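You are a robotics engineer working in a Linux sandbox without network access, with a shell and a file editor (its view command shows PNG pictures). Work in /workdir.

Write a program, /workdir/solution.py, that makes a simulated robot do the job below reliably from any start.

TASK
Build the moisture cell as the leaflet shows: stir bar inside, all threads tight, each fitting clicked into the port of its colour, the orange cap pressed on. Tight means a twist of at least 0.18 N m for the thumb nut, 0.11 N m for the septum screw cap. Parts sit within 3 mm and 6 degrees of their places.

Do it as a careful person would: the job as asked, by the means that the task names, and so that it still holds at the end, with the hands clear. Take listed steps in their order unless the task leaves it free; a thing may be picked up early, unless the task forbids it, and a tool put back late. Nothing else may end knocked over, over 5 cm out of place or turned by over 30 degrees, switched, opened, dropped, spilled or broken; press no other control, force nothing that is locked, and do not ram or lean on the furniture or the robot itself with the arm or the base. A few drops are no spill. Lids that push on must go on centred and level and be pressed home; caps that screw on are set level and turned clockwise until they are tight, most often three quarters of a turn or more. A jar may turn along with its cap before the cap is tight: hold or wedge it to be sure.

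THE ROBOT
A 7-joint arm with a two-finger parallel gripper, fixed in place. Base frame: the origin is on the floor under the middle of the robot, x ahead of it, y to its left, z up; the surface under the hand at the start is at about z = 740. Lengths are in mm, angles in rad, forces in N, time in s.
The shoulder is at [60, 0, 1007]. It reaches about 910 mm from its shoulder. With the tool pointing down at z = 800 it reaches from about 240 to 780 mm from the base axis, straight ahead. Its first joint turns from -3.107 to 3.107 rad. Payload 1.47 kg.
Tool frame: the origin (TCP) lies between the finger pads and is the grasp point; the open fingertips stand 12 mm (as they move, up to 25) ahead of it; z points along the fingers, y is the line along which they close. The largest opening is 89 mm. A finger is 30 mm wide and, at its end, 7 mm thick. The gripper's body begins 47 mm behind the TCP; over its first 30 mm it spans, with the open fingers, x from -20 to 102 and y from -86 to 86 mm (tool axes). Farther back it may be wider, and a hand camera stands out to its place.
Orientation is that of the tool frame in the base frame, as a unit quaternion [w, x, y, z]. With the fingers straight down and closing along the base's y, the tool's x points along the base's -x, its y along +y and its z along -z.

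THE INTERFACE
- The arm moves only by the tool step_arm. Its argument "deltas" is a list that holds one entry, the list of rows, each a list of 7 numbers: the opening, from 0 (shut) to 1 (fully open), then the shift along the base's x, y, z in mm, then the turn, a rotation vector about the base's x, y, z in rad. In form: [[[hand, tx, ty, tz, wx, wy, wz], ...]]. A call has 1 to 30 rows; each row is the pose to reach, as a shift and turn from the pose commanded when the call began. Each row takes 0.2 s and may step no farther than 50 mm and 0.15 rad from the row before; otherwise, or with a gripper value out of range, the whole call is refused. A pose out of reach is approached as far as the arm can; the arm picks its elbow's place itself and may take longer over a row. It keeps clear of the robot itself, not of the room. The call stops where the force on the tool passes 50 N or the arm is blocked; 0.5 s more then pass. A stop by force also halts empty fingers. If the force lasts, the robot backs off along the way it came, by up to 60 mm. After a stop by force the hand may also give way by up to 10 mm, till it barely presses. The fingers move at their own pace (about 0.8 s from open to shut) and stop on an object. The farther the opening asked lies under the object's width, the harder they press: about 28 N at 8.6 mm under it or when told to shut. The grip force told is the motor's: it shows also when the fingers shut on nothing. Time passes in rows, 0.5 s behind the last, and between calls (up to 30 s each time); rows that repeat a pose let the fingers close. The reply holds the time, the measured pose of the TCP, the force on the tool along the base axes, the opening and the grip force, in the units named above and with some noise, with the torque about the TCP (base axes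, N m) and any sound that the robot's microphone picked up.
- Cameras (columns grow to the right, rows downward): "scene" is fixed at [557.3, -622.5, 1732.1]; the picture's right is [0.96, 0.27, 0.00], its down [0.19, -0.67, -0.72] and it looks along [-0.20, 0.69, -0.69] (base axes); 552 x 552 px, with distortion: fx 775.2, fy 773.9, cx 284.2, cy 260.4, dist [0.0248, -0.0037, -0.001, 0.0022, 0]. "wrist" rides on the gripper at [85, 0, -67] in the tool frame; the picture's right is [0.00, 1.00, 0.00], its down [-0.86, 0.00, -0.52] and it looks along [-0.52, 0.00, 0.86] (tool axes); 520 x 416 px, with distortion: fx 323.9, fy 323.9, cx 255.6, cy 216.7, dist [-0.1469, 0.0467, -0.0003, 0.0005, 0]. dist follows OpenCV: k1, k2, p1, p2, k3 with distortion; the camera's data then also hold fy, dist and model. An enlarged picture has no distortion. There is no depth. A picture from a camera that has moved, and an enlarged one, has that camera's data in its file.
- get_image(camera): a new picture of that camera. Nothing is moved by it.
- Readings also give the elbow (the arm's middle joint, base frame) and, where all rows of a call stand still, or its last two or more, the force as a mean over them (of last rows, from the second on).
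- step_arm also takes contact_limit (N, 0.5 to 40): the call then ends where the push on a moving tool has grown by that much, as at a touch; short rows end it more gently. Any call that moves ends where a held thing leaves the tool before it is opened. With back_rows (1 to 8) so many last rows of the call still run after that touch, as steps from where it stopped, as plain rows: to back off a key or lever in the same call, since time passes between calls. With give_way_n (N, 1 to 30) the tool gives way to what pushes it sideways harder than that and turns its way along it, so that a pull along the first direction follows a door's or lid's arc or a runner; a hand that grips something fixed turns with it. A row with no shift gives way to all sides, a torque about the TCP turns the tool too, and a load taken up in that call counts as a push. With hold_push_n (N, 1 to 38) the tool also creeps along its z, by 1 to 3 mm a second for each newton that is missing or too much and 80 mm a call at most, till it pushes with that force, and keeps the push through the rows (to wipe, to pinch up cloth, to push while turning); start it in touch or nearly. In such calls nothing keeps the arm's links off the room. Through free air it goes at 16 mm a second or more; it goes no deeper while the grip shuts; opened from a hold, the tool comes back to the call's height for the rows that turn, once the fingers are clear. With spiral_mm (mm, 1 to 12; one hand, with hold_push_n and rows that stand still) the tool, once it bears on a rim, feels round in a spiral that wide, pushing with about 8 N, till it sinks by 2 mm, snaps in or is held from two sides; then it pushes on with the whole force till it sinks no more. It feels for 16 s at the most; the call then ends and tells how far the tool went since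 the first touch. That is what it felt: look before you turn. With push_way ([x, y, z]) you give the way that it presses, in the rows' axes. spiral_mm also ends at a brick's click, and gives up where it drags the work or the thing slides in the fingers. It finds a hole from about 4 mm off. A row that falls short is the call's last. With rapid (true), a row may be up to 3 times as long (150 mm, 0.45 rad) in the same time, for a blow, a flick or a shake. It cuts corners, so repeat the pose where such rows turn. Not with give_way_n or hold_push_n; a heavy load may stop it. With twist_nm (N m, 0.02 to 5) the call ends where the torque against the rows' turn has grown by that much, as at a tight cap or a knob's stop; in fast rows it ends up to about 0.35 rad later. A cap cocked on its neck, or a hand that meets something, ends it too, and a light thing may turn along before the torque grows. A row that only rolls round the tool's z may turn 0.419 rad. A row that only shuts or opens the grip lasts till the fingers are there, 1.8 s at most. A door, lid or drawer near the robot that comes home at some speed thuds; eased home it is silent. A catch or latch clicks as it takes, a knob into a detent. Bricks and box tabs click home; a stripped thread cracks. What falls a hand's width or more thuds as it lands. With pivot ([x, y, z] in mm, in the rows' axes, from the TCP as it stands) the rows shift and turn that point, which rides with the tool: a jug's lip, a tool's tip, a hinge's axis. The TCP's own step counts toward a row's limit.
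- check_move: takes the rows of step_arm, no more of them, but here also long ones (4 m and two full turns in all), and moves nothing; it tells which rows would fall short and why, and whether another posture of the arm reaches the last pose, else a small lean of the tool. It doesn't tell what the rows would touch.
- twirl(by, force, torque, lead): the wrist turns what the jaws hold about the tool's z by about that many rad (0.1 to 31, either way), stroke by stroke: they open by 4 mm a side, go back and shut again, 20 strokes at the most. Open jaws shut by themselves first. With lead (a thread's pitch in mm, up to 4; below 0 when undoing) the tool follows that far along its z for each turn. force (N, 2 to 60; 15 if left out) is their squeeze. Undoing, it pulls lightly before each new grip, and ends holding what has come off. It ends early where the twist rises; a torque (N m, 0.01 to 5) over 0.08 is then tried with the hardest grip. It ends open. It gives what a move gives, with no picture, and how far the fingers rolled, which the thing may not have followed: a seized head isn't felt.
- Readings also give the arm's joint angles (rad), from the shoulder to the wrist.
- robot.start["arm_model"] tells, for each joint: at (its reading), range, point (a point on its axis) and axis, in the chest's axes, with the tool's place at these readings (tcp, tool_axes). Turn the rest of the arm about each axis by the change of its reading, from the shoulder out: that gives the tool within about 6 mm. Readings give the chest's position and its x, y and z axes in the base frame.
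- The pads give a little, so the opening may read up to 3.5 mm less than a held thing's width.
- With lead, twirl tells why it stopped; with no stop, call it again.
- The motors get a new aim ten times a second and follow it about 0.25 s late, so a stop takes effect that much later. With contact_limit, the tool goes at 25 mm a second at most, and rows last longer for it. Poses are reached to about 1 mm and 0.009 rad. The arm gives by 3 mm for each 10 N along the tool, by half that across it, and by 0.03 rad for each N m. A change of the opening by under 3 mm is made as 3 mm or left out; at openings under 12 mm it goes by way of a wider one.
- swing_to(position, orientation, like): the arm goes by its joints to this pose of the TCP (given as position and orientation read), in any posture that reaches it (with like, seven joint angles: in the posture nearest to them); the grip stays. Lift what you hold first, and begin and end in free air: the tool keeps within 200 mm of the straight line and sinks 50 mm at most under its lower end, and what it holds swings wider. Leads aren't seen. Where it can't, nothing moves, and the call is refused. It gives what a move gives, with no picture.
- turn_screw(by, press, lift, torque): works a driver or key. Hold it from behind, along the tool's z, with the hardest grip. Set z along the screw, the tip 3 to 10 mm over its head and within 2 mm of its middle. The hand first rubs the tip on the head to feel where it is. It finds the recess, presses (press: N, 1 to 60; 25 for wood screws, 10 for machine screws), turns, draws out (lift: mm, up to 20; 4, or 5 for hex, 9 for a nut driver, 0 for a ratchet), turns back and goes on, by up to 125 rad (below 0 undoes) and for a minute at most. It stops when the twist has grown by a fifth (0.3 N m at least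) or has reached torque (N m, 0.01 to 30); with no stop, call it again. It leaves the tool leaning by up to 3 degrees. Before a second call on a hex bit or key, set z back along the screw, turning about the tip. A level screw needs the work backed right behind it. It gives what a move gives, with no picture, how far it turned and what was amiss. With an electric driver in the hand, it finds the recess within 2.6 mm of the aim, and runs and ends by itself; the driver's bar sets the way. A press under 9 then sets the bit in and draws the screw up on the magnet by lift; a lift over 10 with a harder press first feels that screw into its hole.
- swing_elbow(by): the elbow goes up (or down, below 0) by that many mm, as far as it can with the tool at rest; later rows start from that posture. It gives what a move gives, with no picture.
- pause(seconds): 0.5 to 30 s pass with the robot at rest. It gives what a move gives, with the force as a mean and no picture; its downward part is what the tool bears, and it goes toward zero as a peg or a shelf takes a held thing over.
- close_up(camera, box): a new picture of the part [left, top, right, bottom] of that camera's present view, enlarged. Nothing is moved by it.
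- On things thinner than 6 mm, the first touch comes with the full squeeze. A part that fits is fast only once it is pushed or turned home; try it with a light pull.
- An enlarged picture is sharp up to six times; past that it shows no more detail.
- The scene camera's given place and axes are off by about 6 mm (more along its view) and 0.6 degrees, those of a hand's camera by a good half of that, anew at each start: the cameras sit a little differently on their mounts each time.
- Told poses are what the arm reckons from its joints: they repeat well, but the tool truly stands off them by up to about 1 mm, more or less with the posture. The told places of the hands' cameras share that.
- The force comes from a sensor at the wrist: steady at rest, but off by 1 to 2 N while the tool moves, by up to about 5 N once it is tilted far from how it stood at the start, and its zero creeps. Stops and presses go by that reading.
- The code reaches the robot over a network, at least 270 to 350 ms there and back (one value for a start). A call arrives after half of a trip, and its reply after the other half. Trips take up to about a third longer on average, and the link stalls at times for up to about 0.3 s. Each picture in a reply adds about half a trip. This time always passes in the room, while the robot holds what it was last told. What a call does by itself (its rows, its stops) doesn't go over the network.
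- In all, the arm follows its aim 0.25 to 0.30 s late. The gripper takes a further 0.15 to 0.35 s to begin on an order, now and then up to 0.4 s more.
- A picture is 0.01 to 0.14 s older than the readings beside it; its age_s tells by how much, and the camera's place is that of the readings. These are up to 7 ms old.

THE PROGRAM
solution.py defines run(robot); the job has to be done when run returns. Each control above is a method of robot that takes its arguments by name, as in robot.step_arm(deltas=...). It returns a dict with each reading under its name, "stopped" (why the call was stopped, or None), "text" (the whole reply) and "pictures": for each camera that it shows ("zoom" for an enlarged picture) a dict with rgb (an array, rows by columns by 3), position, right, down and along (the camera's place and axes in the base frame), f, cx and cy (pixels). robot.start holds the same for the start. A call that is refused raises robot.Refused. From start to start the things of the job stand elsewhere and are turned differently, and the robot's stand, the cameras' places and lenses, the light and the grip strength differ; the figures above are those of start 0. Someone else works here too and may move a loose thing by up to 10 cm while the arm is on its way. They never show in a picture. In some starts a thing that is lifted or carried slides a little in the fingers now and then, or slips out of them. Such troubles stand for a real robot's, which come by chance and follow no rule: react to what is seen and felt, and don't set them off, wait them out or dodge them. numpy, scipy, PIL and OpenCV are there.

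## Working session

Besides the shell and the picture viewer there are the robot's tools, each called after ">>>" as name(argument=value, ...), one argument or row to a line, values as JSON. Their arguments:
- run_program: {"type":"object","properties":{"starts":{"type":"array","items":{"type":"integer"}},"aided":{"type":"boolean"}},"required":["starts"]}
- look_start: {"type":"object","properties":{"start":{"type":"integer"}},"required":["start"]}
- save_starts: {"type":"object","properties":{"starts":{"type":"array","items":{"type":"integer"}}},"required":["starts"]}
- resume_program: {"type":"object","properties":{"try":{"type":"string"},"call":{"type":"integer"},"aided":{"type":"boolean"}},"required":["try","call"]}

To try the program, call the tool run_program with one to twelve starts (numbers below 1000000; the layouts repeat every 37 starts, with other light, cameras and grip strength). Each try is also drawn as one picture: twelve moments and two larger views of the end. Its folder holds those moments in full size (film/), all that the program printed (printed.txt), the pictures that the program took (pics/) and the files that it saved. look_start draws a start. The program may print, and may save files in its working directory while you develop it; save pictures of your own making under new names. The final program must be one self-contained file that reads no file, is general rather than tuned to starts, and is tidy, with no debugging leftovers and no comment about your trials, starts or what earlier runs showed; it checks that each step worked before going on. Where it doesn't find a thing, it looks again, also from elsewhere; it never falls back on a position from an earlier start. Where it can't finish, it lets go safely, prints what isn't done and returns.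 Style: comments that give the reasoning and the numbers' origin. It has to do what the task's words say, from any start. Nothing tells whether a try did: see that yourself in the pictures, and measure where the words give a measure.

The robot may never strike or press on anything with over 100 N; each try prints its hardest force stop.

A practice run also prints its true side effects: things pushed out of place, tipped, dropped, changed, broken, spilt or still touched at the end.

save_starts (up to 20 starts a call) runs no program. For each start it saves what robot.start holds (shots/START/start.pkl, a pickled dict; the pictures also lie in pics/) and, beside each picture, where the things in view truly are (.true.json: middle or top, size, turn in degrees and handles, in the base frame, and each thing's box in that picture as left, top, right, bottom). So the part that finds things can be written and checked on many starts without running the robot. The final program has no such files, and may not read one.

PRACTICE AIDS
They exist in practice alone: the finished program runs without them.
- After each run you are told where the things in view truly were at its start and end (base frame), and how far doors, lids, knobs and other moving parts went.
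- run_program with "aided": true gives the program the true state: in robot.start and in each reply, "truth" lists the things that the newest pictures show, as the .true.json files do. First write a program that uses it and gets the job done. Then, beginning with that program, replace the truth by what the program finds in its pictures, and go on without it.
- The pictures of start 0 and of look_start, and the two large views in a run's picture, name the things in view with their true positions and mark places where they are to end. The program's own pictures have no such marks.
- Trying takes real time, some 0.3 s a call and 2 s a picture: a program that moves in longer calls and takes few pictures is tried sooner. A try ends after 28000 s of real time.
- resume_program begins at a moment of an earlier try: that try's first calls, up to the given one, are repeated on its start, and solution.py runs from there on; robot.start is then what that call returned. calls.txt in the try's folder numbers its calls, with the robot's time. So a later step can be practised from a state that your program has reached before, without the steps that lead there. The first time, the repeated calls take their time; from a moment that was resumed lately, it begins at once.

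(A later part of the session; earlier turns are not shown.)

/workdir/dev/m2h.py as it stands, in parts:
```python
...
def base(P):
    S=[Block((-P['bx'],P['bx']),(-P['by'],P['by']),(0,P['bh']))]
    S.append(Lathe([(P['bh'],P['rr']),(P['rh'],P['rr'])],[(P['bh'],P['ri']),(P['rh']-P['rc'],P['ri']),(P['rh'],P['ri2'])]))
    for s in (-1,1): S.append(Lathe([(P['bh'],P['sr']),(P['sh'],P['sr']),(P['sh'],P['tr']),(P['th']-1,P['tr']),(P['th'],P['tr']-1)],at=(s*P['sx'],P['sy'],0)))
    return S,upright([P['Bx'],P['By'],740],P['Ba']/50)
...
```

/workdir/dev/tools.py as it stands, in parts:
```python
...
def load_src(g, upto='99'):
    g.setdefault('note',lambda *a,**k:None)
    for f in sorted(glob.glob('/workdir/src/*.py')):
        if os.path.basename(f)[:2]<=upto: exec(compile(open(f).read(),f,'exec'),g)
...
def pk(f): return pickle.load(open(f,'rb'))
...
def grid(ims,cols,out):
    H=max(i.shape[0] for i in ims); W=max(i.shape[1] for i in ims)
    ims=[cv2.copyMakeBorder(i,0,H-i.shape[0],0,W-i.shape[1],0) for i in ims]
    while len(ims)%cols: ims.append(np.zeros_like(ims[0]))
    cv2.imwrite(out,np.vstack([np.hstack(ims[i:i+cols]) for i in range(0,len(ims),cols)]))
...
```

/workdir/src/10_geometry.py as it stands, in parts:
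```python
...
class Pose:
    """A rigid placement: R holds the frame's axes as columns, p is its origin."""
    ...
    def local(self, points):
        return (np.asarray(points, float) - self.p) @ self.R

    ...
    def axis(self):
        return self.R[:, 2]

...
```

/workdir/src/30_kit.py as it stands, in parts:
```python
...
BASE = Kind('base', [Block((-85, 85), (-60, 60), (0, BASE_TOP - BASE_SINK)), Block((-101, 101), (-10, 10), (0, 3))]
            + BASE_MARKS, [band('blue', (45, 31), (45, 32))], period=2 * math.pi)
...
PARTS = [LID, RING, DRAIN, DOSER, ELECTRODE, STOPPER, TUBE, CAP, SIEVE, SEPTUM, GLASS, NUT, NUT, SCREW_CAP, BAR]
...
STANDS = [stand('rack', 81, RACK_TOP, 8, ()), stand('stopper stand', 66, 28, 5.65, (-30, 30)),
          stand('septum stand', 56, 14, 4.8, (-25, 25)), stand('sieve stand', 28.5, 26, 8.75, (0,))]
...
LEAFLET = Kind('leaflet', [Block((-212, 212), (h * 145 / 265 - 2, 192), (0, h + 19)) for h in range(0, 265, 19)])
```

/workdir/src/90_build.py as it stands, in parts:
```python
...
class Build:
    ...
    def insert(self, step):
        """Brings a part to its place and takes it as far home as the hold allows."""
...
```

```bash
cd /workdir/dev && cat > /tmp/a.py <<'E'
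import sys; sys.path.insert(0,'/workdir/dev')
from tools import *
ims=[pk('/workdir/runs/009_start1/p%03d.pkl'%n)['rgb'][...,::-1] for n in (6,8,15,17,19,21)]
grid([cv2.resize(np.ascontiguousarray(i),(650,520)) for i in ims],3,'/workdir/v/a.png')
load_src(globals())
S=pk('/workdir/dev/worlds/1.pkl'); P=[p and Pose(*p) for p in S['poses']]; base=P[0]
for k,p in zip([BASE,LEAFLET]+STANDS+PARTS,P):
    if p: print(k.name,base.local(p(k.middle)),p.axis@base.R)
print(base.p,base.yaw)
E
python /tmp/a.py
```

```text
base [ 0.   0.  64.6] [0. 0. 1.]
leaflet [-35.17 299.07 133.  ] [0. 0. 1.]
rack [282.55  25.19  31.16] [0. 0. 1.]
stopper stand [270.09 -70.12  13.16] [0. 0. 1.]
septum stand [-260.67  -85.78    6.16] [0. 0. 1.]
sieve stand [ 187.99 -176.21   12.16] [0. 0. 1.]
lid [ -67.29 -148.15   13.16] [0. 0. 1.]
seal ring [-421.37 -108.21    5.16] [0. 0. 1.]
drain tube [282.78  25.24  54.16] [0. 0. 1.]
dosing tip [332.71  31.27  54.16] [0. 0. 1.]
electrode [232.5   19.49  57.16] [0. 0. 1.]
port stopper [97.47 35.78  7.21] [-0.21 -0.98  0.  ]
drying tube [ 373.37 -183.45    9.66] [-0.79  0.61  0.  ]
orange cap [224.12 116.63  11.66] [0. 0. 1.]
sieve cartridge [292.84 144.34  27.96] [0. 0. 1.]
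septum [-128.05    4.66    7.66] [0. 0. 1.]
glass cell [-406.92   47.03   35.16] [0. 0. 1.]
thumb nut [-376.58 -202.84    7.16] [0. 0. 1.]
thumb nut [-54.48 106.3    7.16] [0. 0. 1.]
septum screw cap [-180.94  101.96    9.41] [0. 0. 1.]
stir bar [-295.22   27.09    3.16] [-0.98 -0.19  0.  ]
[428.73 200.44 740.84] -1.5707788166648091
```

View /workdir/v/a.png

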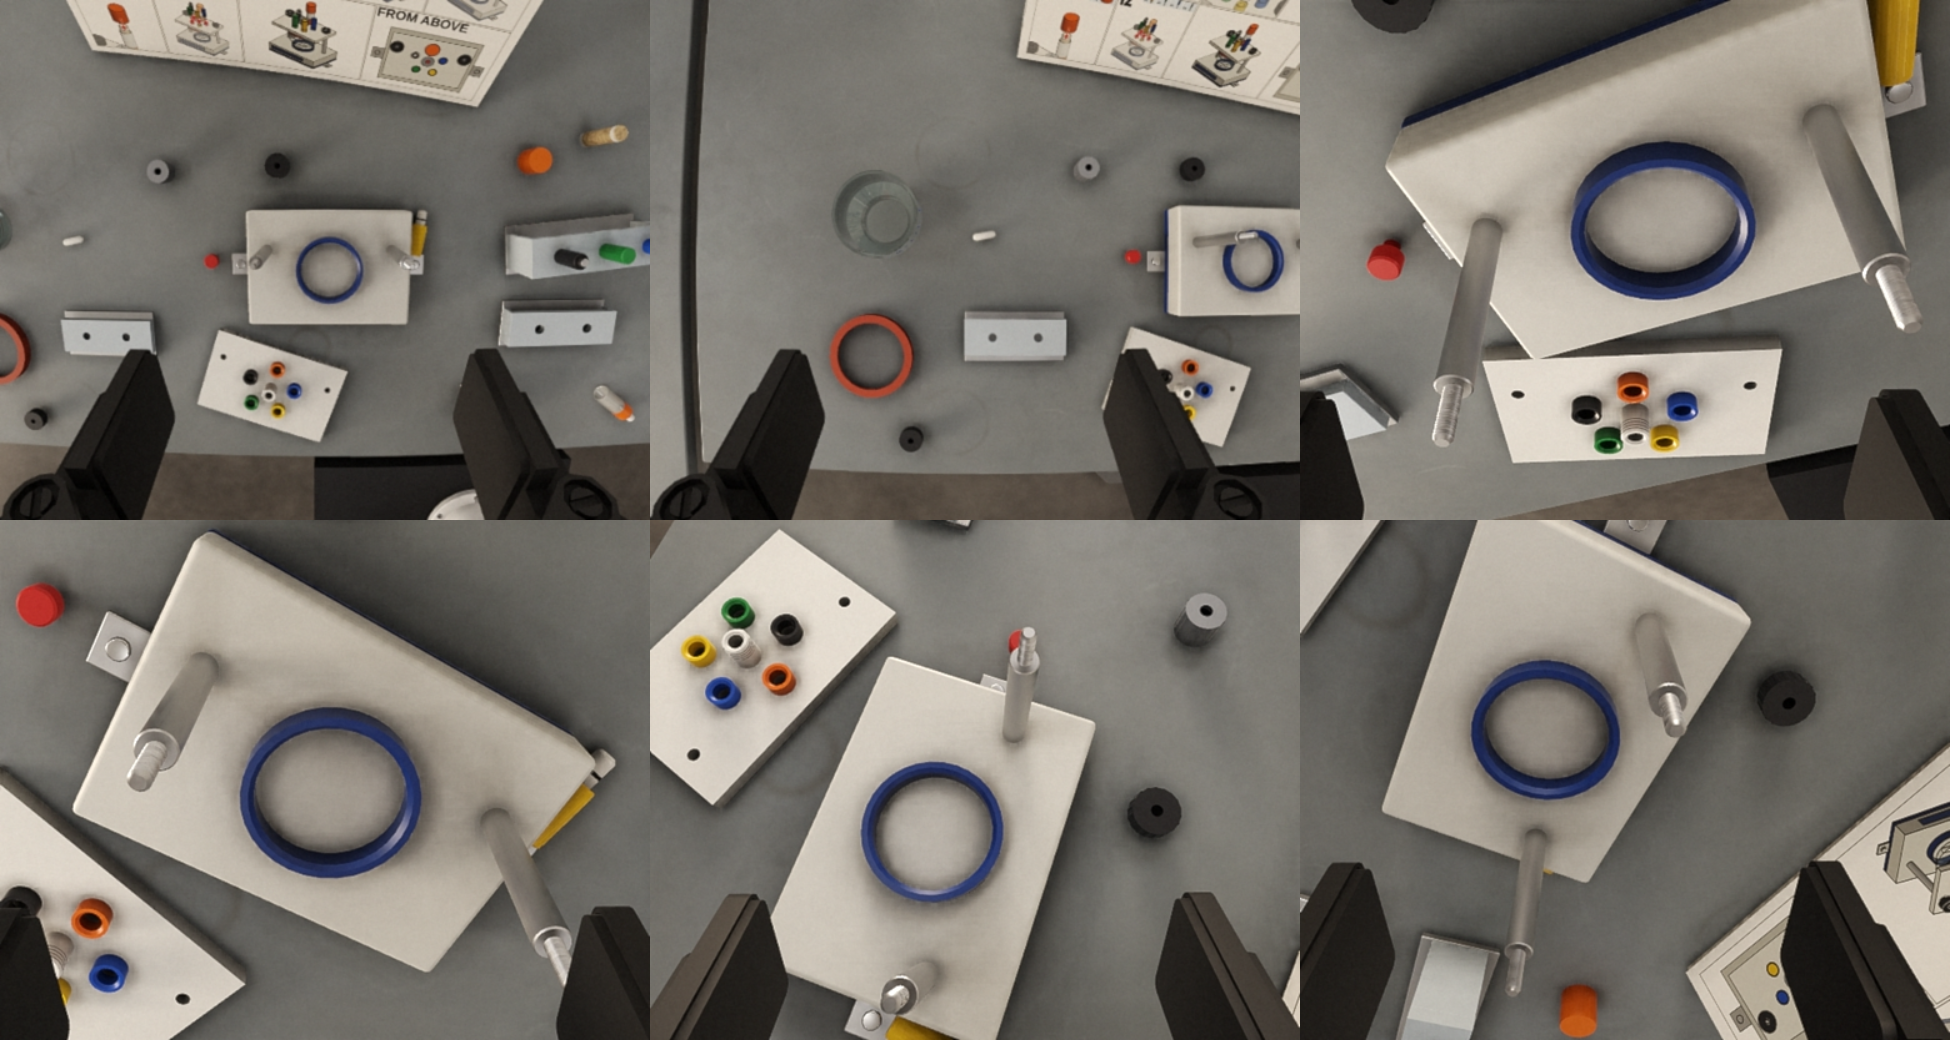

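```bash
cd /workdir; ls; wc -l src/*; cat src/10_geometry* src/30_kit*
```

```text
dev
pics
runs
shots
solution.py
src
start0
v
   212 src/10_geometry.py
   283 src/20_vision.py
   134 src/30_kit.py
   266 src/40_arm.py
   150 src/50_bench.py
   157 src/60_finding.py
   221 src/70_grasps.py
   215 src/80_eyes.py
   173 src/85_hands.py
   287 src/90_build.py
  2098 total
import contextlib
import functools
import itertools
import math

import cv2
import numpy as np
from scipy import linalg, ndimage
from scipy.spatial.transform import Rotation

EX, EY, UP = np.eye(3)


# ---------------------------------------------------------------- geometry

def unit(v):
    v = np.asarray(v, float)
    return v / np.maximum(np.linalg.norm(v, axis=-1, keepdims=True), 1e-12)


def norm(v):
    return float(np.linalg.norm(v))


def wrap(angle):
    return (angle + math.pi) % (2 * math.pi) - math.pi


def turn(rotvec):
    return cv2.Rodrigues(np.asarray(rotvec, float))[0]


def rotvec_of(R):
    return Rotation.from_matrix(R).as_rotvec()


def heading(angle):
    return np.array([math.cos(angle), math.sin(angle), 0.0])


def bearing(v):
    return math.atan2(v[1], v[0])


def angle_between(a, b):
    return math.atan2(norm(np.cross(a, b)), float(np.dot(a, b)))


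def shortest_turn(a, b):
    """The smallest rotation that takes direction a to direction b."""
    return turn(unit(np.cross(a, b)) * angle_between(a, b))


class Pose:
    """A rigid placement: R holds the frame's axes as columns, p is its origin."""

    def __init__(self, p=(0, 0, 0), R=None):
        self.p = np.array(p, float)
        self.R = np.eye(3) if R is None else np.array(R, float)

    def __call__(self, points):
        return np.asarray(points, float) @ self.R.T + self.p

    def __mul__(self, other):
        return Pose(self(other.p), self.R @ other.R)

    def local(self, points):
        return (np.asarray(points, float) - self.p) @ self.R

    def inverse(self):
        return Pose(-self.p @ self.R, self.R.T)

    def shifted(self, shift):
        return Pose(self.p + shift, self.R)

    def turned(self, R, about):
        return Pose(about + R @ (self.p - about), R @ self.R)

    @property
    def axis(self):
        return self.R[:, 2]

    @property
    def yaw(self):
        return bearing(self.R[:, 0])


def upright(p, yaw=0.0):
    return Pose(p, turn(UP * yaw))


class Lathe:
    """A solid of revolution about its z: outer and inner outlines as (height, radius), rising.

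    A clear one hides nothing; on a smooth one the bends of the outline don't show as rims."""

    def __init__(self, outer, inner=None, at=(0, 0, 0), clear=False, smooth=False):
        self.outer = np.array(outer, float)
        self.inner = None if inner is None else np.array(inner, float)
        self.at = np.array(at, float)
        self.clear, self.smooth = clear, smooth
        self.low, self.high = self.outer[0, 0], self.outer[-1, 0]
        self.radius = self.outer[:, 1].max()

    def edges(self, eye, spacing):
        """Points and tangents of the rims and of the flanks that the eye sees edge-on."""
        eye = eye - self.at
        points, tangents = [], []
        for h, r in [*(self.outer[[0, -1]] if self.smooth else self.outer), *(() if self.inner is None else self.inner)]:
            n = int(np.clip(2 * math.pi * r / spacing, 12, 120))
            a = (np.arange(n) + 0.5) * 2 * math.pi / n
            points.append(np.column_stack([r * np.cos(a), r * np.sin(a), np.full(n, h)]))
            tangents.append(np.column_stack([-np.sin(a), np.cos(a), np.zeros(n)]))
        for (h0, r0), (h1, r1) in zip(self.outer, self.outer[1:]):
            if h1 - h0 < 2.5 and not self.smooth:
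                continue
            cosine = (r0 + (r1 - r0) / (h1 - h0) * (eye[2] - h0)) / max(math.hypot(*eye[:2]), 1e-6)
            if abs(cosine) < 1:
                n = int(np.clip((h1 - h0) / spacing, 2, 40))
                for side in (-1, 1):
                    out = heading(bearing(eye) + side * math.acos(cosine))
                    a, b = out * r0 + UP * h0, out * r1 + UP * h1
                    points.append(a + np.outer((np.arange(n) + 0.5) / n, b - a))
                    tangents.append(np.tile(unit(b - a), (n, 1)))
        return np.vstack(points) + self.at, np.vstack(tangents)

    def holds(self, points, margin):
        q = points - self.at
        h, r = q[..., 2], np.hypot(q[..., 0], q[..., 1])
        inside = (h > self.low + margin) & (h < self.high - margin)
        inside &= r < np.interp(h, *self.outer.T) - margin
        if self.inner is not None:
            inside &= r > np.interp(h, *self.inner.T, left=-1, right=-1) + margin
        return inside

    def distance(self, points):
        """Distance to the stack of cylinders that enclose the outer outline."""
        q = points - self.at
        h, r = q[..., 2], np.hypot(q[..., 0], q[..., 1])
        best = np.full(h.shape, np.inf)
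        for (h0, r0), (h1, r1) in zip(self.outer, self.outer[1:]):
            if h1 > h0:
                a, b = r - max(r0, r1), np.maximum(h0 - h, h - h1)
                best = np.minimum(best, np.hypot(np.maximum(a, 0), np.maximum(b, 0))
                                  + np.minimum(np.maximum(a, b), 0))
        return best

    def corners(self):
        r = self.radius
        return np.array(list(itertools.product((-r, r), (-r, r), (self.low, self.high)))) + self.at


class Block:
    """A box, given by its spans along x, y and z."""
    clear = False

    def __init__(self, x, y, z):
        self.spans = np.array([sorted(x), sorted(y), sorted(z)], float)
        self.middle = self.spans.mean(1)
        self.half = (self.spans[:, 1] - self.spans[:, 0]) / 2

    def edges(self, eye, spacing):
        points, tangents = [], []
        for k in range(3):
            i, j = (k + 1) % 3, (k + 2) % 3
            n = int(min(2 * self.half[k] / spacing, 40))
            for a, b in itertools.product(self.spans[i], self.spans[j]):
                line = np.zeros((n, 3))
                line[:, k] = self.spans[k, 0] + (np.arange(n) + 0.5) / max(n, 1) * 2 * self.half[k]
                line[:, i], line[:, j] = a, b
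                points.append(line)
                tangents.append(np.tile(np.eye(3)[k], (n, 1)))
        return np.vstack(points), np.vstack(tangents)

    def holds(self, points, margin):
        return (np.abs(points - self.middle) < self.half - margin).all(-1)

    def distance(self, points):
        d = np.abs(points - self.middle) - self.half
        return np.linalg.norm(np.maximum(d, 0), axis=-1) + np.minimum(d.max(-1), 0)

    def corners(self):
        return np.array(list(itertools.product(*self.spans)))


def hidden(points, eye, solids):
    """Which of the points an opaque solid hides from the eye (all in the solids' frame)."""
    rays = unit(eye - points)
    covered = np.zeros(len(points), bool)
    for solid in solids:
        if solid.clear:
            continue
        # Walk each ray only over the stretch where it crosses the solid's bounding box.
        corners = solid.corners()
        with np.errstate(divide='ignore', invalid='ignore'):
            a, b = (corners[0] - points) / rays, (corners[-1] - points) / rays
        enter = np.maximum(np.nanmax(np.minimum(a, b), axis=1), 0.3)
        leave = np.minimum(np.nanmin(np.maximum(a, b), axis=1), np.linalg.norm(eye - points, axis=1))
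        k = np.flatnonzero((leave > enter) & ~covered)
        if len(k):
            share = np.linspace(0, 1, 40) ** 1.5
            steps = enter[k, None] + (leave - enter)[k, None] * share
            covered[k] = solid.holds(points[k, None] + steps[..., None] * rays[k, None], 0.05).any(1)
    return covered


def outline(solids, pose, eye, spacing):
    """The edge points and tangents of a thing, in its own frame, that it doesn't hide itself."""
    own_eye = pose.local(eye)
    points, tangents = (np.vstack(column) for column in zip(*(solid.edges(own_eye, spacing) for solid in solids)))
    keep = ~hidden(points, own_eye, solids)
    return points[keep], tangents[keep]


# ---------------------------------------------------------------- the kit
# Sizes are in mm, measured on the parts in calibrated close-ups. A part's z is its axis and
# its origin the middle of the end that is lowest in the finished cell.

class Kind:
    """A sort of thing.

    bands: its coloured faces, the most telling colour first.
    grip: width, lowest and highest point of the stretch that the pads may take.
    rests: the ways in which it is looked for on the bench.
    period: the turn about its axis after which it looks the same; 0 if it is round."""

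    def __init__(self, name, solids, bands=(), grip=None, rests=('upright',), period=0.0):
        self.name, self.solids, self.grip, self.rests, self.period = name, solids, grip, rests, period
        self.skin = [np.concatenate(column) for column in zip(*bands)]
        corners = np.vstack([solid.corners() for solid in solids])
        self.hull = Block(*zip(corners.min(0), corners.max(0)))
        self.middle = self.hull.middle
        self.height = corners[:, 2].max()
        self.radius = np.abs(corners[:, :2]).max()


class Thing:
    """One object in the room; its pose is None while its place is unknown."""

    def __init__(self, kind, pose=None):
        self.kind, self.pose = kind, pose

    @property
    def middle(self):
        return self.pose(self.kind.middle)


def band(colour, first, last, at=(0, 0, 0)):
    """Spots of one colour on a round face that runs between two (height, radius)."""
    rings = np.linspace(first, last, 2 + int(math.dist(first, last) / 9))
    spots = np.array([heading(a) * r + UP * h + at for h, r in rings for a in np.arange(10) * math.pi / 5])
    return np.full(len(spots), colour), spots


def mark(h, r, x=0.0, y=0.0):
    """A circle that shows in pictures but hides nothing: the rim of a hole."""
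    return Lathe([(h, r)], at=(x, y, 0), clear=True)


def stand(name, half_length, height, hole, hole_places):
    solids = [Block((-half_length, half_length), (-28, 28), (0, 3)),
              Block((-half_length, half_length), (-20, 20), (3, height))]
    bands = [band('pale', (height, 12), (height, 15), EX * x) for x in (18 - half_length, half_length - 18)]
    return Kind(name, solids + [mark(height, hole, x) for x in hole_places], bands, period=math.pi)


PLUG = [(0, 3.3), (2, 5), (9, 5), (11, 5), (16, 5)]
PLUG_LENGTH = 16.0


def fitting(name, colour, tail=0.0, tail_radius=0.0, nub=False):
    """A ribbed head (16 across, 34 long) over a plug with a black ring, and a tail under that."""
    shape = PLUG + [(16, 8.05), (49, 8.05), (50, 7.1)] + ([(50, 4), (56, 4)] if nub else [])
    shape = ([(0, tail_radius), (tail, tail_radius)] if tail else []) + [(h + tail, r) for h, r in shape]
    bands = [band(colour, (tail + 19, 8.05), (tail + 47, 8.05)),
             band('light', (tail + 56, 2), (tail + 56, 1)) if nub else band(colour, (tail + 50, 5), (tail + 50, 2))]
    rests = ('racked', 'lying') if tail else ('lying', 'upright', 'inverted')
    return Kind(name, [Lathe(shape)], bands, (16.1, tail + 16, tail + 49), rests)


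STUDS = [np.array([x, 20.0, 0.0]) for x in (-64, 64)]
BASE_TOP, STUD_SHOULDER, STUD_TOP = 35.0, 110.0, 129.2
BASE_SINK = 0.5  # a fit of the ring and the studs puts the base this much higher than a touch does
BASE_MARKS = [Lathe([(BASE_TOP, 33.9), (45.5, 33.9)], [(BASE_TOP, 28.9), (43.5, 28.9), (45.5, 30.9)])] + [
    Lathe([(BASE_TOP, 5.95), (STUD_SHOULDER, 5.95), (STUD_SHOULDER, 2.95), (STUD_TOP - 1, 2.95), (STUD_TOP, 2)],
          at=stud) for stud in STUDS]
BASE = Kind('base', [Block((-85, 85), (-60, 60), (0, BASE_TOP - BASE_SINK)), Block((-101, 101), (-10, 10), (0, 3))]
            + BASE_MARKS, [band('blue', (45, 31), (45, 32))], period=2 * math.pi)

# The five ports stand on a circle of 28 mm, counter-clockwise from the side of the stud holes.
LID_TOP, PORT_TOP, NECK_TOP = 10.0, 18.0, 28.0
PORTS = {colour: heading(math.radians(90 + 72 * k)) * 28
         for k, colour in enumerate(('orange', 'black', 'green', 'yellow', 'blue'))}
LID = Kind('lid', [Block((-78, 78), (-50, 50), (0, LID_TOP)),
                   Lathe([(LID_TOP, 8), (NECK_TOP - 1, 8), (NECK_TOP, 7)], [(NECK_TOP - 1.2, 4.25), (NECK_TOP, 5.6)])]
           + [Lathe([(LID_TOP, 8.35), (PORT_TOP, 8.35)], [(PORT_TOP - 1.5, 5.05), (PORT_TOP, 6.65)], port)
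              for port in PORTS.values()]
           + [mark(LID_TOP, 3.5, *stud[:2]) for stud in STUDS],
           [band(colour, (PORT_TOP, 7), (PORT_TOP, 7.2), PORTS[colour])
            for colour in ('green', 'yellow', 'blue', 'orange', 'black')],
           (16, PORT_TOP - 0.2, NECK_TOP - 1), period=2 * math.pi)

GLASS_FLOOR = 4.0
ANY_WAY = ('upright', 'inverted', 'lying')
# What shows through the glass is bent, so it counts as opaque; the rim at 49.7 is its blue line.
GLASS = Kind('glass cell', [Lathe([(0, 27), (16, 27), (34.2, 42), (49.7, 42), (72, 42)],
                                  [(6, 23.5), (17.8, 23.5), (34, 38.5), (72, 38.5)])], grip=(84, 42.8, 72))
# Many a bright edge looks like the bar, so the darker ground on all its sides counts as well.
BAR_GROUND = np.array([(0, y, h) for y in (-9, 9) for h in np.linspace(-3, 28, 7)] + [(0, 0, -6), (0, 0, 31)] * 3)
BAR = Kind('stir bar', [Lathe([(0.1, 1), (1.2, 2.9), (4, 4), (21, 4), (23.8, 2.9), (24.9, 1)], smooth=True)],
           [band('white', (3.5, 4), (21.5, 4)), (np.full(len(BAR_GROUND), 'dim'), BAR_GROUND)], (8, 3, 22), ('lying',))
RING = Kind('seal ring', [Lathe([(0, 46.5), (12, 46.5)], [(0, 43), (9, 43), (9, 38), (12, 38)])],
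            [band('brick', (12, 41), (12, 44))], (11.6, 4.8, 12))
NUT = Kind('thumb nut', [Lathe([(0, 7.75), (5, 7.75), (5, 13.05), (16, 13.05)], [(0, 3.3), (16, 3.3)])],
           [band('dark', (16, 10.5), (16, 6)), band('black', (7, 13.05), (14, 13.05)),
            band('dark', (5, 9), (5, 11))], (26.2, 6.8, 16), ANY_WAY)
SEPTUM = Kind('septum', [Lathe([(0, 3.5), (0.7, 4.2), (8, 4.2), (8, 7.5), (16, 7.5), (17, 6.5)])],
              [band('red', (10, 7.5), (15, 7.5)), band('red', (17, 5), (17, 2)), band('red', (2, 4.2), (7, 4.2))],
              (15, 8, 16), ANY_WAY)
SCREW_CAP = Kind('septum screw cap', [Lathe([(0, 12), (20.5, 12)], [(0, 8.5), (18, 8.5), (18, 4), (20.5, 4)])],
                 [band('light', (20.5, 9.5), (20.5, 6.5)), band('grey', (3, 12), (18, 12)),
                  band('black', (20.5, 2), (20.5, 1))], (24.2, 3.8, 20.5), ANY_WAY)
TUBE = Kind('drying tube', [Lathe(PLUG + [(16, 10.5), (32, 10.5), (66, 10.35)]), mark(66, 8.55)],
            [band('orange', (19, 10.5), (29, 10.5)), band('light', (36, 10.35), (62, 10.35))],
            (20.8, 16, 66), ('lying', 'upright', 'inverted'))
SIEVE = Kind('sieve cartridge', [Lathe([(0.8, 8), (5.8, 8), (51.8, 8), (56.8, 8)])],
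             [band('tan', (9, 8), (49, 8)), band('tan', (56.8, 5.5), (56.8, 2))], (16, 46.5, 57), ('upright', 'lying'))
CAP = Kind('orange cap', [Lathe([(0, 13.5), (25, 13.5)])],
           [band('orange', (3, 13.5), (22, 13.5)), band('orange', (25, 11), (25, 3))], (27, 3.8, 25), ANY_WAY)
STOPPER = fitting('port stopper', 'yellow')
ELECTRODE = fitting('electrode', 'black', 36, 3, nub=True)
DRAIN = fitting('drain tube', 'green', 36, 2)
DOSER = fitting('dosing tip', 'blue', 36, 2)

# In the order in which they are looked for: what is found can't be mistaken for a later, plainer part.
PARTS = [LID, RING, DRAIN, DOSER, ELECTRODE, STOPPER, TUBE, CAP, SIEVE, SEPTUM, GLASS, NUT, NUT, SCREW_CAP, BAR]

RACK_TOP = 64.0
STANDS = [stand('rack', 81, RACK_TOP, 8, ()), stand('stopper stand', 66, 28, 5.65, (-30, 30)),
          stand('septum stand', 56, 14, 4.8, (-25, 25)), stand('sieve stand', 28.5, 26, 8.75, (0,))]

# The leaflet is a board 420 wide whose top leans 145 back at a height of 265; its origin is the
# middle of its foot. As an obstacle it is a flight of steps that encloses the board and its prop.
LEAFLET_LEAN = Pose((0, 0, 0), turn(-EX * math.atan2(145, 265)))
LEAFLET_FACE = [Block((-210.5, 210.5), (0, 1), (0, 302))]
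LEAFLET = Kind('leaflet', [Block((-212, 212), (h * 145 / 265 - 2, 192), (0, h + 19)) for h in range(0, 265, 19)])
```

```bash
cd /workdir; cat src/40_arm*
```

```text
# ---------------------------------------------------------------- the arm

FULL_OPEN = 89.0


class Trouble(Exception):
    """A step went wrong in a way that a fresh attempt may mend."""


def tips_ahead(width):
    """How far the fingertips stand ahead of the TCP: they swing on 55 mm links, from 12 to 25."""
    return math.sqrt(55 ** 2 - (width / 2 - 8.9) ** 2) - 30


def tool_down(p, yaw, pitch=0.0):
    """Fingers down, the camera's side towards `yaw`; a pitch swings the fingers towards that side."""
    return Pose(p, np.column_stack([heading(yaw), heading(yaw - math.pi / 2), -UP]) @ turn(EY * pitch))


def finger_solids(width):
    tip = tips_ahead(width)
    return [block for side in (-1, 1) for block in (
        Block((-16.5, 16.5), (side * width / 2, side * (width / 2 + 9)), (tip - 45, tip)),
        Block((-16.5, 16.5), (side * (width / 2 + 6), side * (width / 2 + 16)), (tip - 62, tip - 14)),
        Block((-14, 14), (side * (width / 2 + 6), side * (width / 2 + 40)), (tip - 72, tip - 48)))]


def lattice(x, y, z, spacing):
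    """Points on the faces of a box."""
    axes = [np.linspace(a, b, max(2, math.ceil(abs(b - a) / spacing) + 1)) for a, b in (x, y, z)]
    points = np.array(list(itertools.product(*axes)))
    return points[((points == points[0]) | (points == points[-1])).any(1)]


# Body, camera, camera bracket and the box on the far side, in tool axes.
HAND_BODY = np.vstack([lattice((-21, 21), (-50, 50), (-85, -47), 13), lattice((-34, 34), (-50, 50), (-155, -95), 20),
                       lattice((68, 108), (-15, 15), (-100, -54), 13), lattice((35, 68), (-7, 7), (-140, -100), 14),
                       lattice((-64, -30), (-21, 21), (-137, -82), 14)])


@functools.cache
def hand_points(width):
    """Points on the hand at an opening (whole mm), each with the room that it needs round it."""
    tip, points, room = tips_ahead(width), [], []
    for rise in (0, 3, 7, 12, 18, 25, 33, 42, 52, 61):
        # A finger is 7 mm thick at its end and thickens towards its joint; its corners are rounded.
        half = 12.5 if rise == 0 else 15.5
        ring = lattice((-half, half), (width / 2, width / 2 + 7 + 0.42 * rise), (0, 0), 4.5)[::2]
        ring = ring[(np.abs(ring[:, 0]) == half) | (ring[:, 1] == ring[0, 1]) | (ring[:, 1] == ring[-1, 1])
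                    | (rise == 0)]
        points.append(ring + UP * (tip - rise))
        room.append(np.full(len(ring), 0.5 + 0.05 * rise))
    joint, elbow = np.array([0, width / 2 + 33, tip - 61]), np.array([0, 58 + 0.33 * width, -52 - 0.3 * width])
    link = np.array([joint + (elbow - joint) * t + EX * x for t in np.linspace(0, 1, 4) for x in (-8, 8)])
    finger = np.vstack(points + [link])
    room = np.concatenate(room + [np.full(len(link), 7.0)])
    return (np.vstack([finger, finger * [1, -1, 1], HAND_BODY]),
            np.concatenate([room, room, np.full(len(HAND_BODY), 7.0)]))


class Linkage:
    """The arm's joints as robot.start describes them; all methods take many postures at once."""

    def __init__(self, start):
        model, chest = start['arm_model'], np.array(start['chest position'])
        self.at = np.array(model['at'])
        self.low, self.high = np.array(model['range']).T
        self.points, self.axes = np.array(model['point']) + chest, unit(model['axis'])
        self.tool = Pose(model['tcp'] + chest, Rotation.from_matrix(np.transpose(model['tool_axes'])).as_matrix())
        self.shoulder = self.points[1]
        # Past these bends the hand would come near the forearm.
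        self.low[5], self.high[5] = max(self.low[5], -1.5), min(self.high[5], 2.3)
        self.shunned = []  # postures to which the robot has refused to swing

    def forward(self, q):
        """Tool axes and places, and the joints' points and axes."""
        R, p = np.tile(np.eye(3), (len(q), 1, 1)), np.zeros((len(q), 3))
        points, axes = [], []
        for k, (point, axis) in enumerate(zip(self.points, self.axes)):
            points.append(R @ point + p)
            axes.append(R @ axis)
            K, a = np.cross(np.eye(3), axis), (q[:, k] - self.at[k])[:, None, None]
            R = R @ (np.eye(3) + np.sin(a) * K + (1 - np.cos(a)) * (K @ K))
            p = points[-1] - R @ point
        return R @ self.tool.R, R @ self.tool.p + p, np.stack(points, 1), np.stack(axes, 1)

    def inverse(self, poses, seed=None):
        """Elbow-up postures for tool poses, and how awkward each is (infinite if out of reach)."""
        want_R, want_p = np.array([pose.R for pose in poses]), np.array([pose.p for pose in poses])
        if seed is None:
            wrist = want_p - 240 * want_R[:, :, 2] - self.shoulder
            q = np.tile([0, 0, 0, 1.7, 0, 1.3, 0.0], (len(poses), 1))
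            q[:, 0] = np.arctan2(wrist[:, 1], wrist[:, 0])
            # Roll the hand as it would be rolled after standing the wanted pose upright.
            level = [shortest_turn(pose.axis, -UP) @ pose.R[:, 0] for pose in poses]
            q[:, 6] = wrap(q[:, 0] - [bearing(x) for x in level])
            q[:, 5] -= 1.2 * (want_R[:, :2, 2] * unit(wrist[:, :2])).sum(1)
        else:
            q = np.tile(np.array(seed, float), (len(poses), 1))
        for k in range(45):
            q = np.clip(q, self.low + 0.06, self.high - 0.06)
            R, p, points, axes = self.forward(q)
            # Lengths count in units of 300 mm, to weigh about as much as angles.
            miss = np.hstack([(want_p - p) / 300, Rotation.from_matrix(want_R @ R.transpose(0, 2, 1)).as_rotvec()])
            J = np.concatenate([np.cross(axes, p[:, None] - points) / 300, axes], 2).transpose(0, 2, 1)
            wish = (np.maximum(self.low + 0.35 - q, 0) - np.maximum(q - self.high + 0.35, 0)) * 0.8
            if seed is None:
                wish[:, 2] -= 0.25 * q[:, 2]
            wish *= k < 35
            grown = J @ J.transpose(0, 2, 1) + np.eye(6) * (0.02 if k < 12 else 0.001)
            step = wish + (J.transpose(0, 2, 1) @ np.linalg.solve(grown, miss[..., None] - J @ wish[..., None]))[..., 0]
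            q = q + step * np.minimum(1, 0.4 / np.maximum(np.abs(step).max(1, keepdims=True), 1e-9))
        room = np.minimum(q - self.low, self.high - q).min(1)
        weakest = np.linalg.svd(J, compute_uv=False)[:, -1]
        # Awkward are joints near their ends, a stretched arm, and an elbow far back where no camera sees it.
        awkward = (8 * np.maximum(0.4 - room, 0) + 25 * np.maximum(0.22 - weakest, 0) + 0.3 * q[:, 2] ** 2
                   + 0.2 * q[:, 4] ** 2 + 6 * np.maximum(-0.55 - q[:, 1], 0))
        for posture in self.shunned:
            awkward += 6 * (np.abs(q - posture)[:, :6].max(1) < 0.25)
        return q, np.where((np.abs(miss).max(1) < 1e-3) & (room > 0.05) & (q[:, 3] > 0.6), awkward, np.inf)

    def pose(self, q):
        R, p, _, _ = self.forward(np.array([q]))
        return Pose(p[0], R[0])

    def give(self, q):
        """How far (mm, rad) the tool yields to each N and N m: as the robot's data say, and by another
        1.2 mrad for each N m on a joint. The joints' share sends a tool that is pushed up outward as well."""
        R, p, points, axes = (a[0] for a in self.forward(np.array([q])))
        J = np.hstack([np.cross(axes, p - points) / 1000, axes]).T
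        wrist = linalg.block_diag(R @ np.diag([0.15, 0.15, 0.3]) @ R.T, 0.03 * np.eye(3))
        return wrist + np.diag([1.2] * 3 + [0.0012] * 3) @ J @ J.T

    def limbs(self, q):
        """Balls that enclose the wrist, the forearm and the elbow: centres and radii."""
        R, p, points, _ = (a[0] for a in self.forward(np.array([q])))
        wrist = [p - R[:, 2] * back for back in (170, 210, 250)]
        forearm = np.linspace(points[5], points[3], 8)
        return np.vstack([wrist, forearm]), np.array([52] * 3 + [62, 62] + [75] * 6)


class Arm:
    """The robot's controls in terms of poses."""

    def __init__(self, robot):
        self.robot, self.reading = robot, robot.start
        self.linkage = Linkage(robot.start)
        self.opening = min(FULL_OPEN, self.reading['width'] + 0.5)
        self.lens = View(robot.start['pictures']['wrist'])
        self.camera_in_tool = self.linkage.tool.inverse() * self.lens.told
        self.mount = Pose()
        self.zero = np.zeros(6)
        self.heard = ''

    def call(self, control, **arguments):
        try:
            reply = getattr(self.robot, control)(**arguments)
        except self.robot.Refused as refusal:
            raise Trouble(f'{control} was refused: {refusal}') from refusal
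        if 'position' in reply:
            self.reading = reply
        self.heard += ' '.join(line for line in reply['text'].splitlines() if line.startswith('heard'))
        return reply

    @property
    def pose(self):
        w, x, y, z = self.reading['orientation']
        return Pose(self.reading['position'], Rotation.from_quat([x, y, z, w]).as_matrix())

    @property
    def posture(self):
        return np.array(self.reading['joint angles'])

    @property
    def width(self):
        return self.reading['width']

    @property
    def wrench(self):
        """Force and torque on the tool, over what the sensor read when it was last known to be free."""
        return np.array([*self.reading.get('mean force', self.reading['wrist_force']), *self.reading['torque']]) - self.zero

    def tare(self):
        self.zero = self.zero + self.wrench

    def rows(self, steps, **options):
        """Runs rows of (shift, turn) from the commanded pose; gives why it stopped, or None."""
        hand = self.opening / FULL_OPEN
        return self.call('step_arm', deltas=[[[hand, *map(float, step)] for step in steps]], **options)['stopped']

    def shift(self, shift, rotvec=(0, 0, 0), stride=30.0, **options):
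        """A straight move by so much, `stride` mm a row."""
        move = np.concatenate([shift, rotvec])
        count = max(1, math.ceil(norm(shift) / stride), math.ceil(norm(rotvec) / 0.12))
        for first in range(0, count, 30):
            stopped = self.rows([move * (k + 1) / count for k in range(min(30, count - first))], **options)
            if stopped:
                return stopped
        return None

    def move(self, pose, stride=30.0, **options):
        now = self.pose
        return self.shift(pose.p - now.p, rotvec_of(pose.R @ now.R.T), stride, **options)

    def settle(self, pose, point=(0, 0, 0), within=0.4):
        """Nudges the tool till a point that rides with it stands over its place.

        Each move ends some 0.3 mm off at random, so small misses are averaged rather than chased."""
        for count in (2, 3, 4):
            miss = pose(point) - self.pose(point)
            if norm(miss * [1, 1, 0.4]) < within * count / 2:
                break
            self.shift(miss if norm(miss) > 1.4 else miss / count)

    def bear(self, force, point):
        """Moves the commanded pose so that the tool pushes straight down through a point with a force."""
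        wanted = force * np.concatenate([UP, np.cross(point - self.pose.p, UP) / 1000])
        move = self.linkage.give(self.posture) @ (self.wrench - wanted)
        self.shift(move[:3], move[3:], stride=4.0)

    def grip(self, opening):
        self.opening = float(np.clip(opening, 0, FULL_OPEN))
        self.rows(np.zeros((2, 6)))

    def swing(self, q, splits=2):
        """Goes to a posture by the joints. A refused swing is halved: its way may have sagged too far."""
        pose = self.linkage.pose(q)
        x, y, z, w = Rotation.from_matrix(pose.R).as_quat().tolist()
        try:
            return self.call('swing_to', position=pose.p.tolist(), orientation=[w, x, y, z], like=q.tolist())['stopped']
        except Trouble:
            if not splits:
                self.linkage.shunned.append(q)
                raise
        return self.swing((self.posture + q) / 2, splits - 1) or self.swing(q, splits - 1)

    def camera_at(self, tool):
        return tool * self.camera_in_tool * self.mount

    def viewpoint(self, point, distance, yaw, pitch=0.0):
        """The tool pose that has a point on the camera's axis, at a distance."""
        camera = self.camera_at(tool_down((0, 0, 0), yaw, pitch))
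        return tool_down(point - camera.axis * distance - camera.p, yaw, pitch)

    def look(self, points=None, border=0.0):
        """A picture of the hand camera, enlarged to frame some points with a border (mm) if given."""
        if points is None:
            picture = self.call('get_image', camera='wrist')['pictures']['wrist']
        else:
            camera, size = self.camera_at(self.pose), self.lens.size
            pixels = self.lens.project(np.atleast_2d(points), camera)
            pad = border * self.lens.focal[0] / max(camera.local(np.atleast_2d(points))[:, 2].mean(), 50)
            # Beyond six times an enlargement shows no more detail.
            half = size / 2 * np.clip(((np.ptp(pixels, axis=0) + 2 * pad) / size).max(), 1 / 6, 1)
            centre = np.clip((pixels.min(0) + pixels.max(0)) / 2, half, size - half)
            box = np.round([*(centre - half), *(centre + half)]).astype(int).tolist()
            picture = self.call('close_up', camera='wrist', box=box)['pictures']['zoom']
        # The camera's told place and the tool's differ by a millimetre or so; all is reckoned from the tool's.
        view = View(picture)
        view.tool = Pose(self.pose.p, view.told.R @ self.camera_in_tool.R.T)
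        view.told = view.tool * self.camera_in_tool
        view.camera = view.told * self.mount
        view.fingers = [(finger_solids(self.width), view.tool)]
        return view
```

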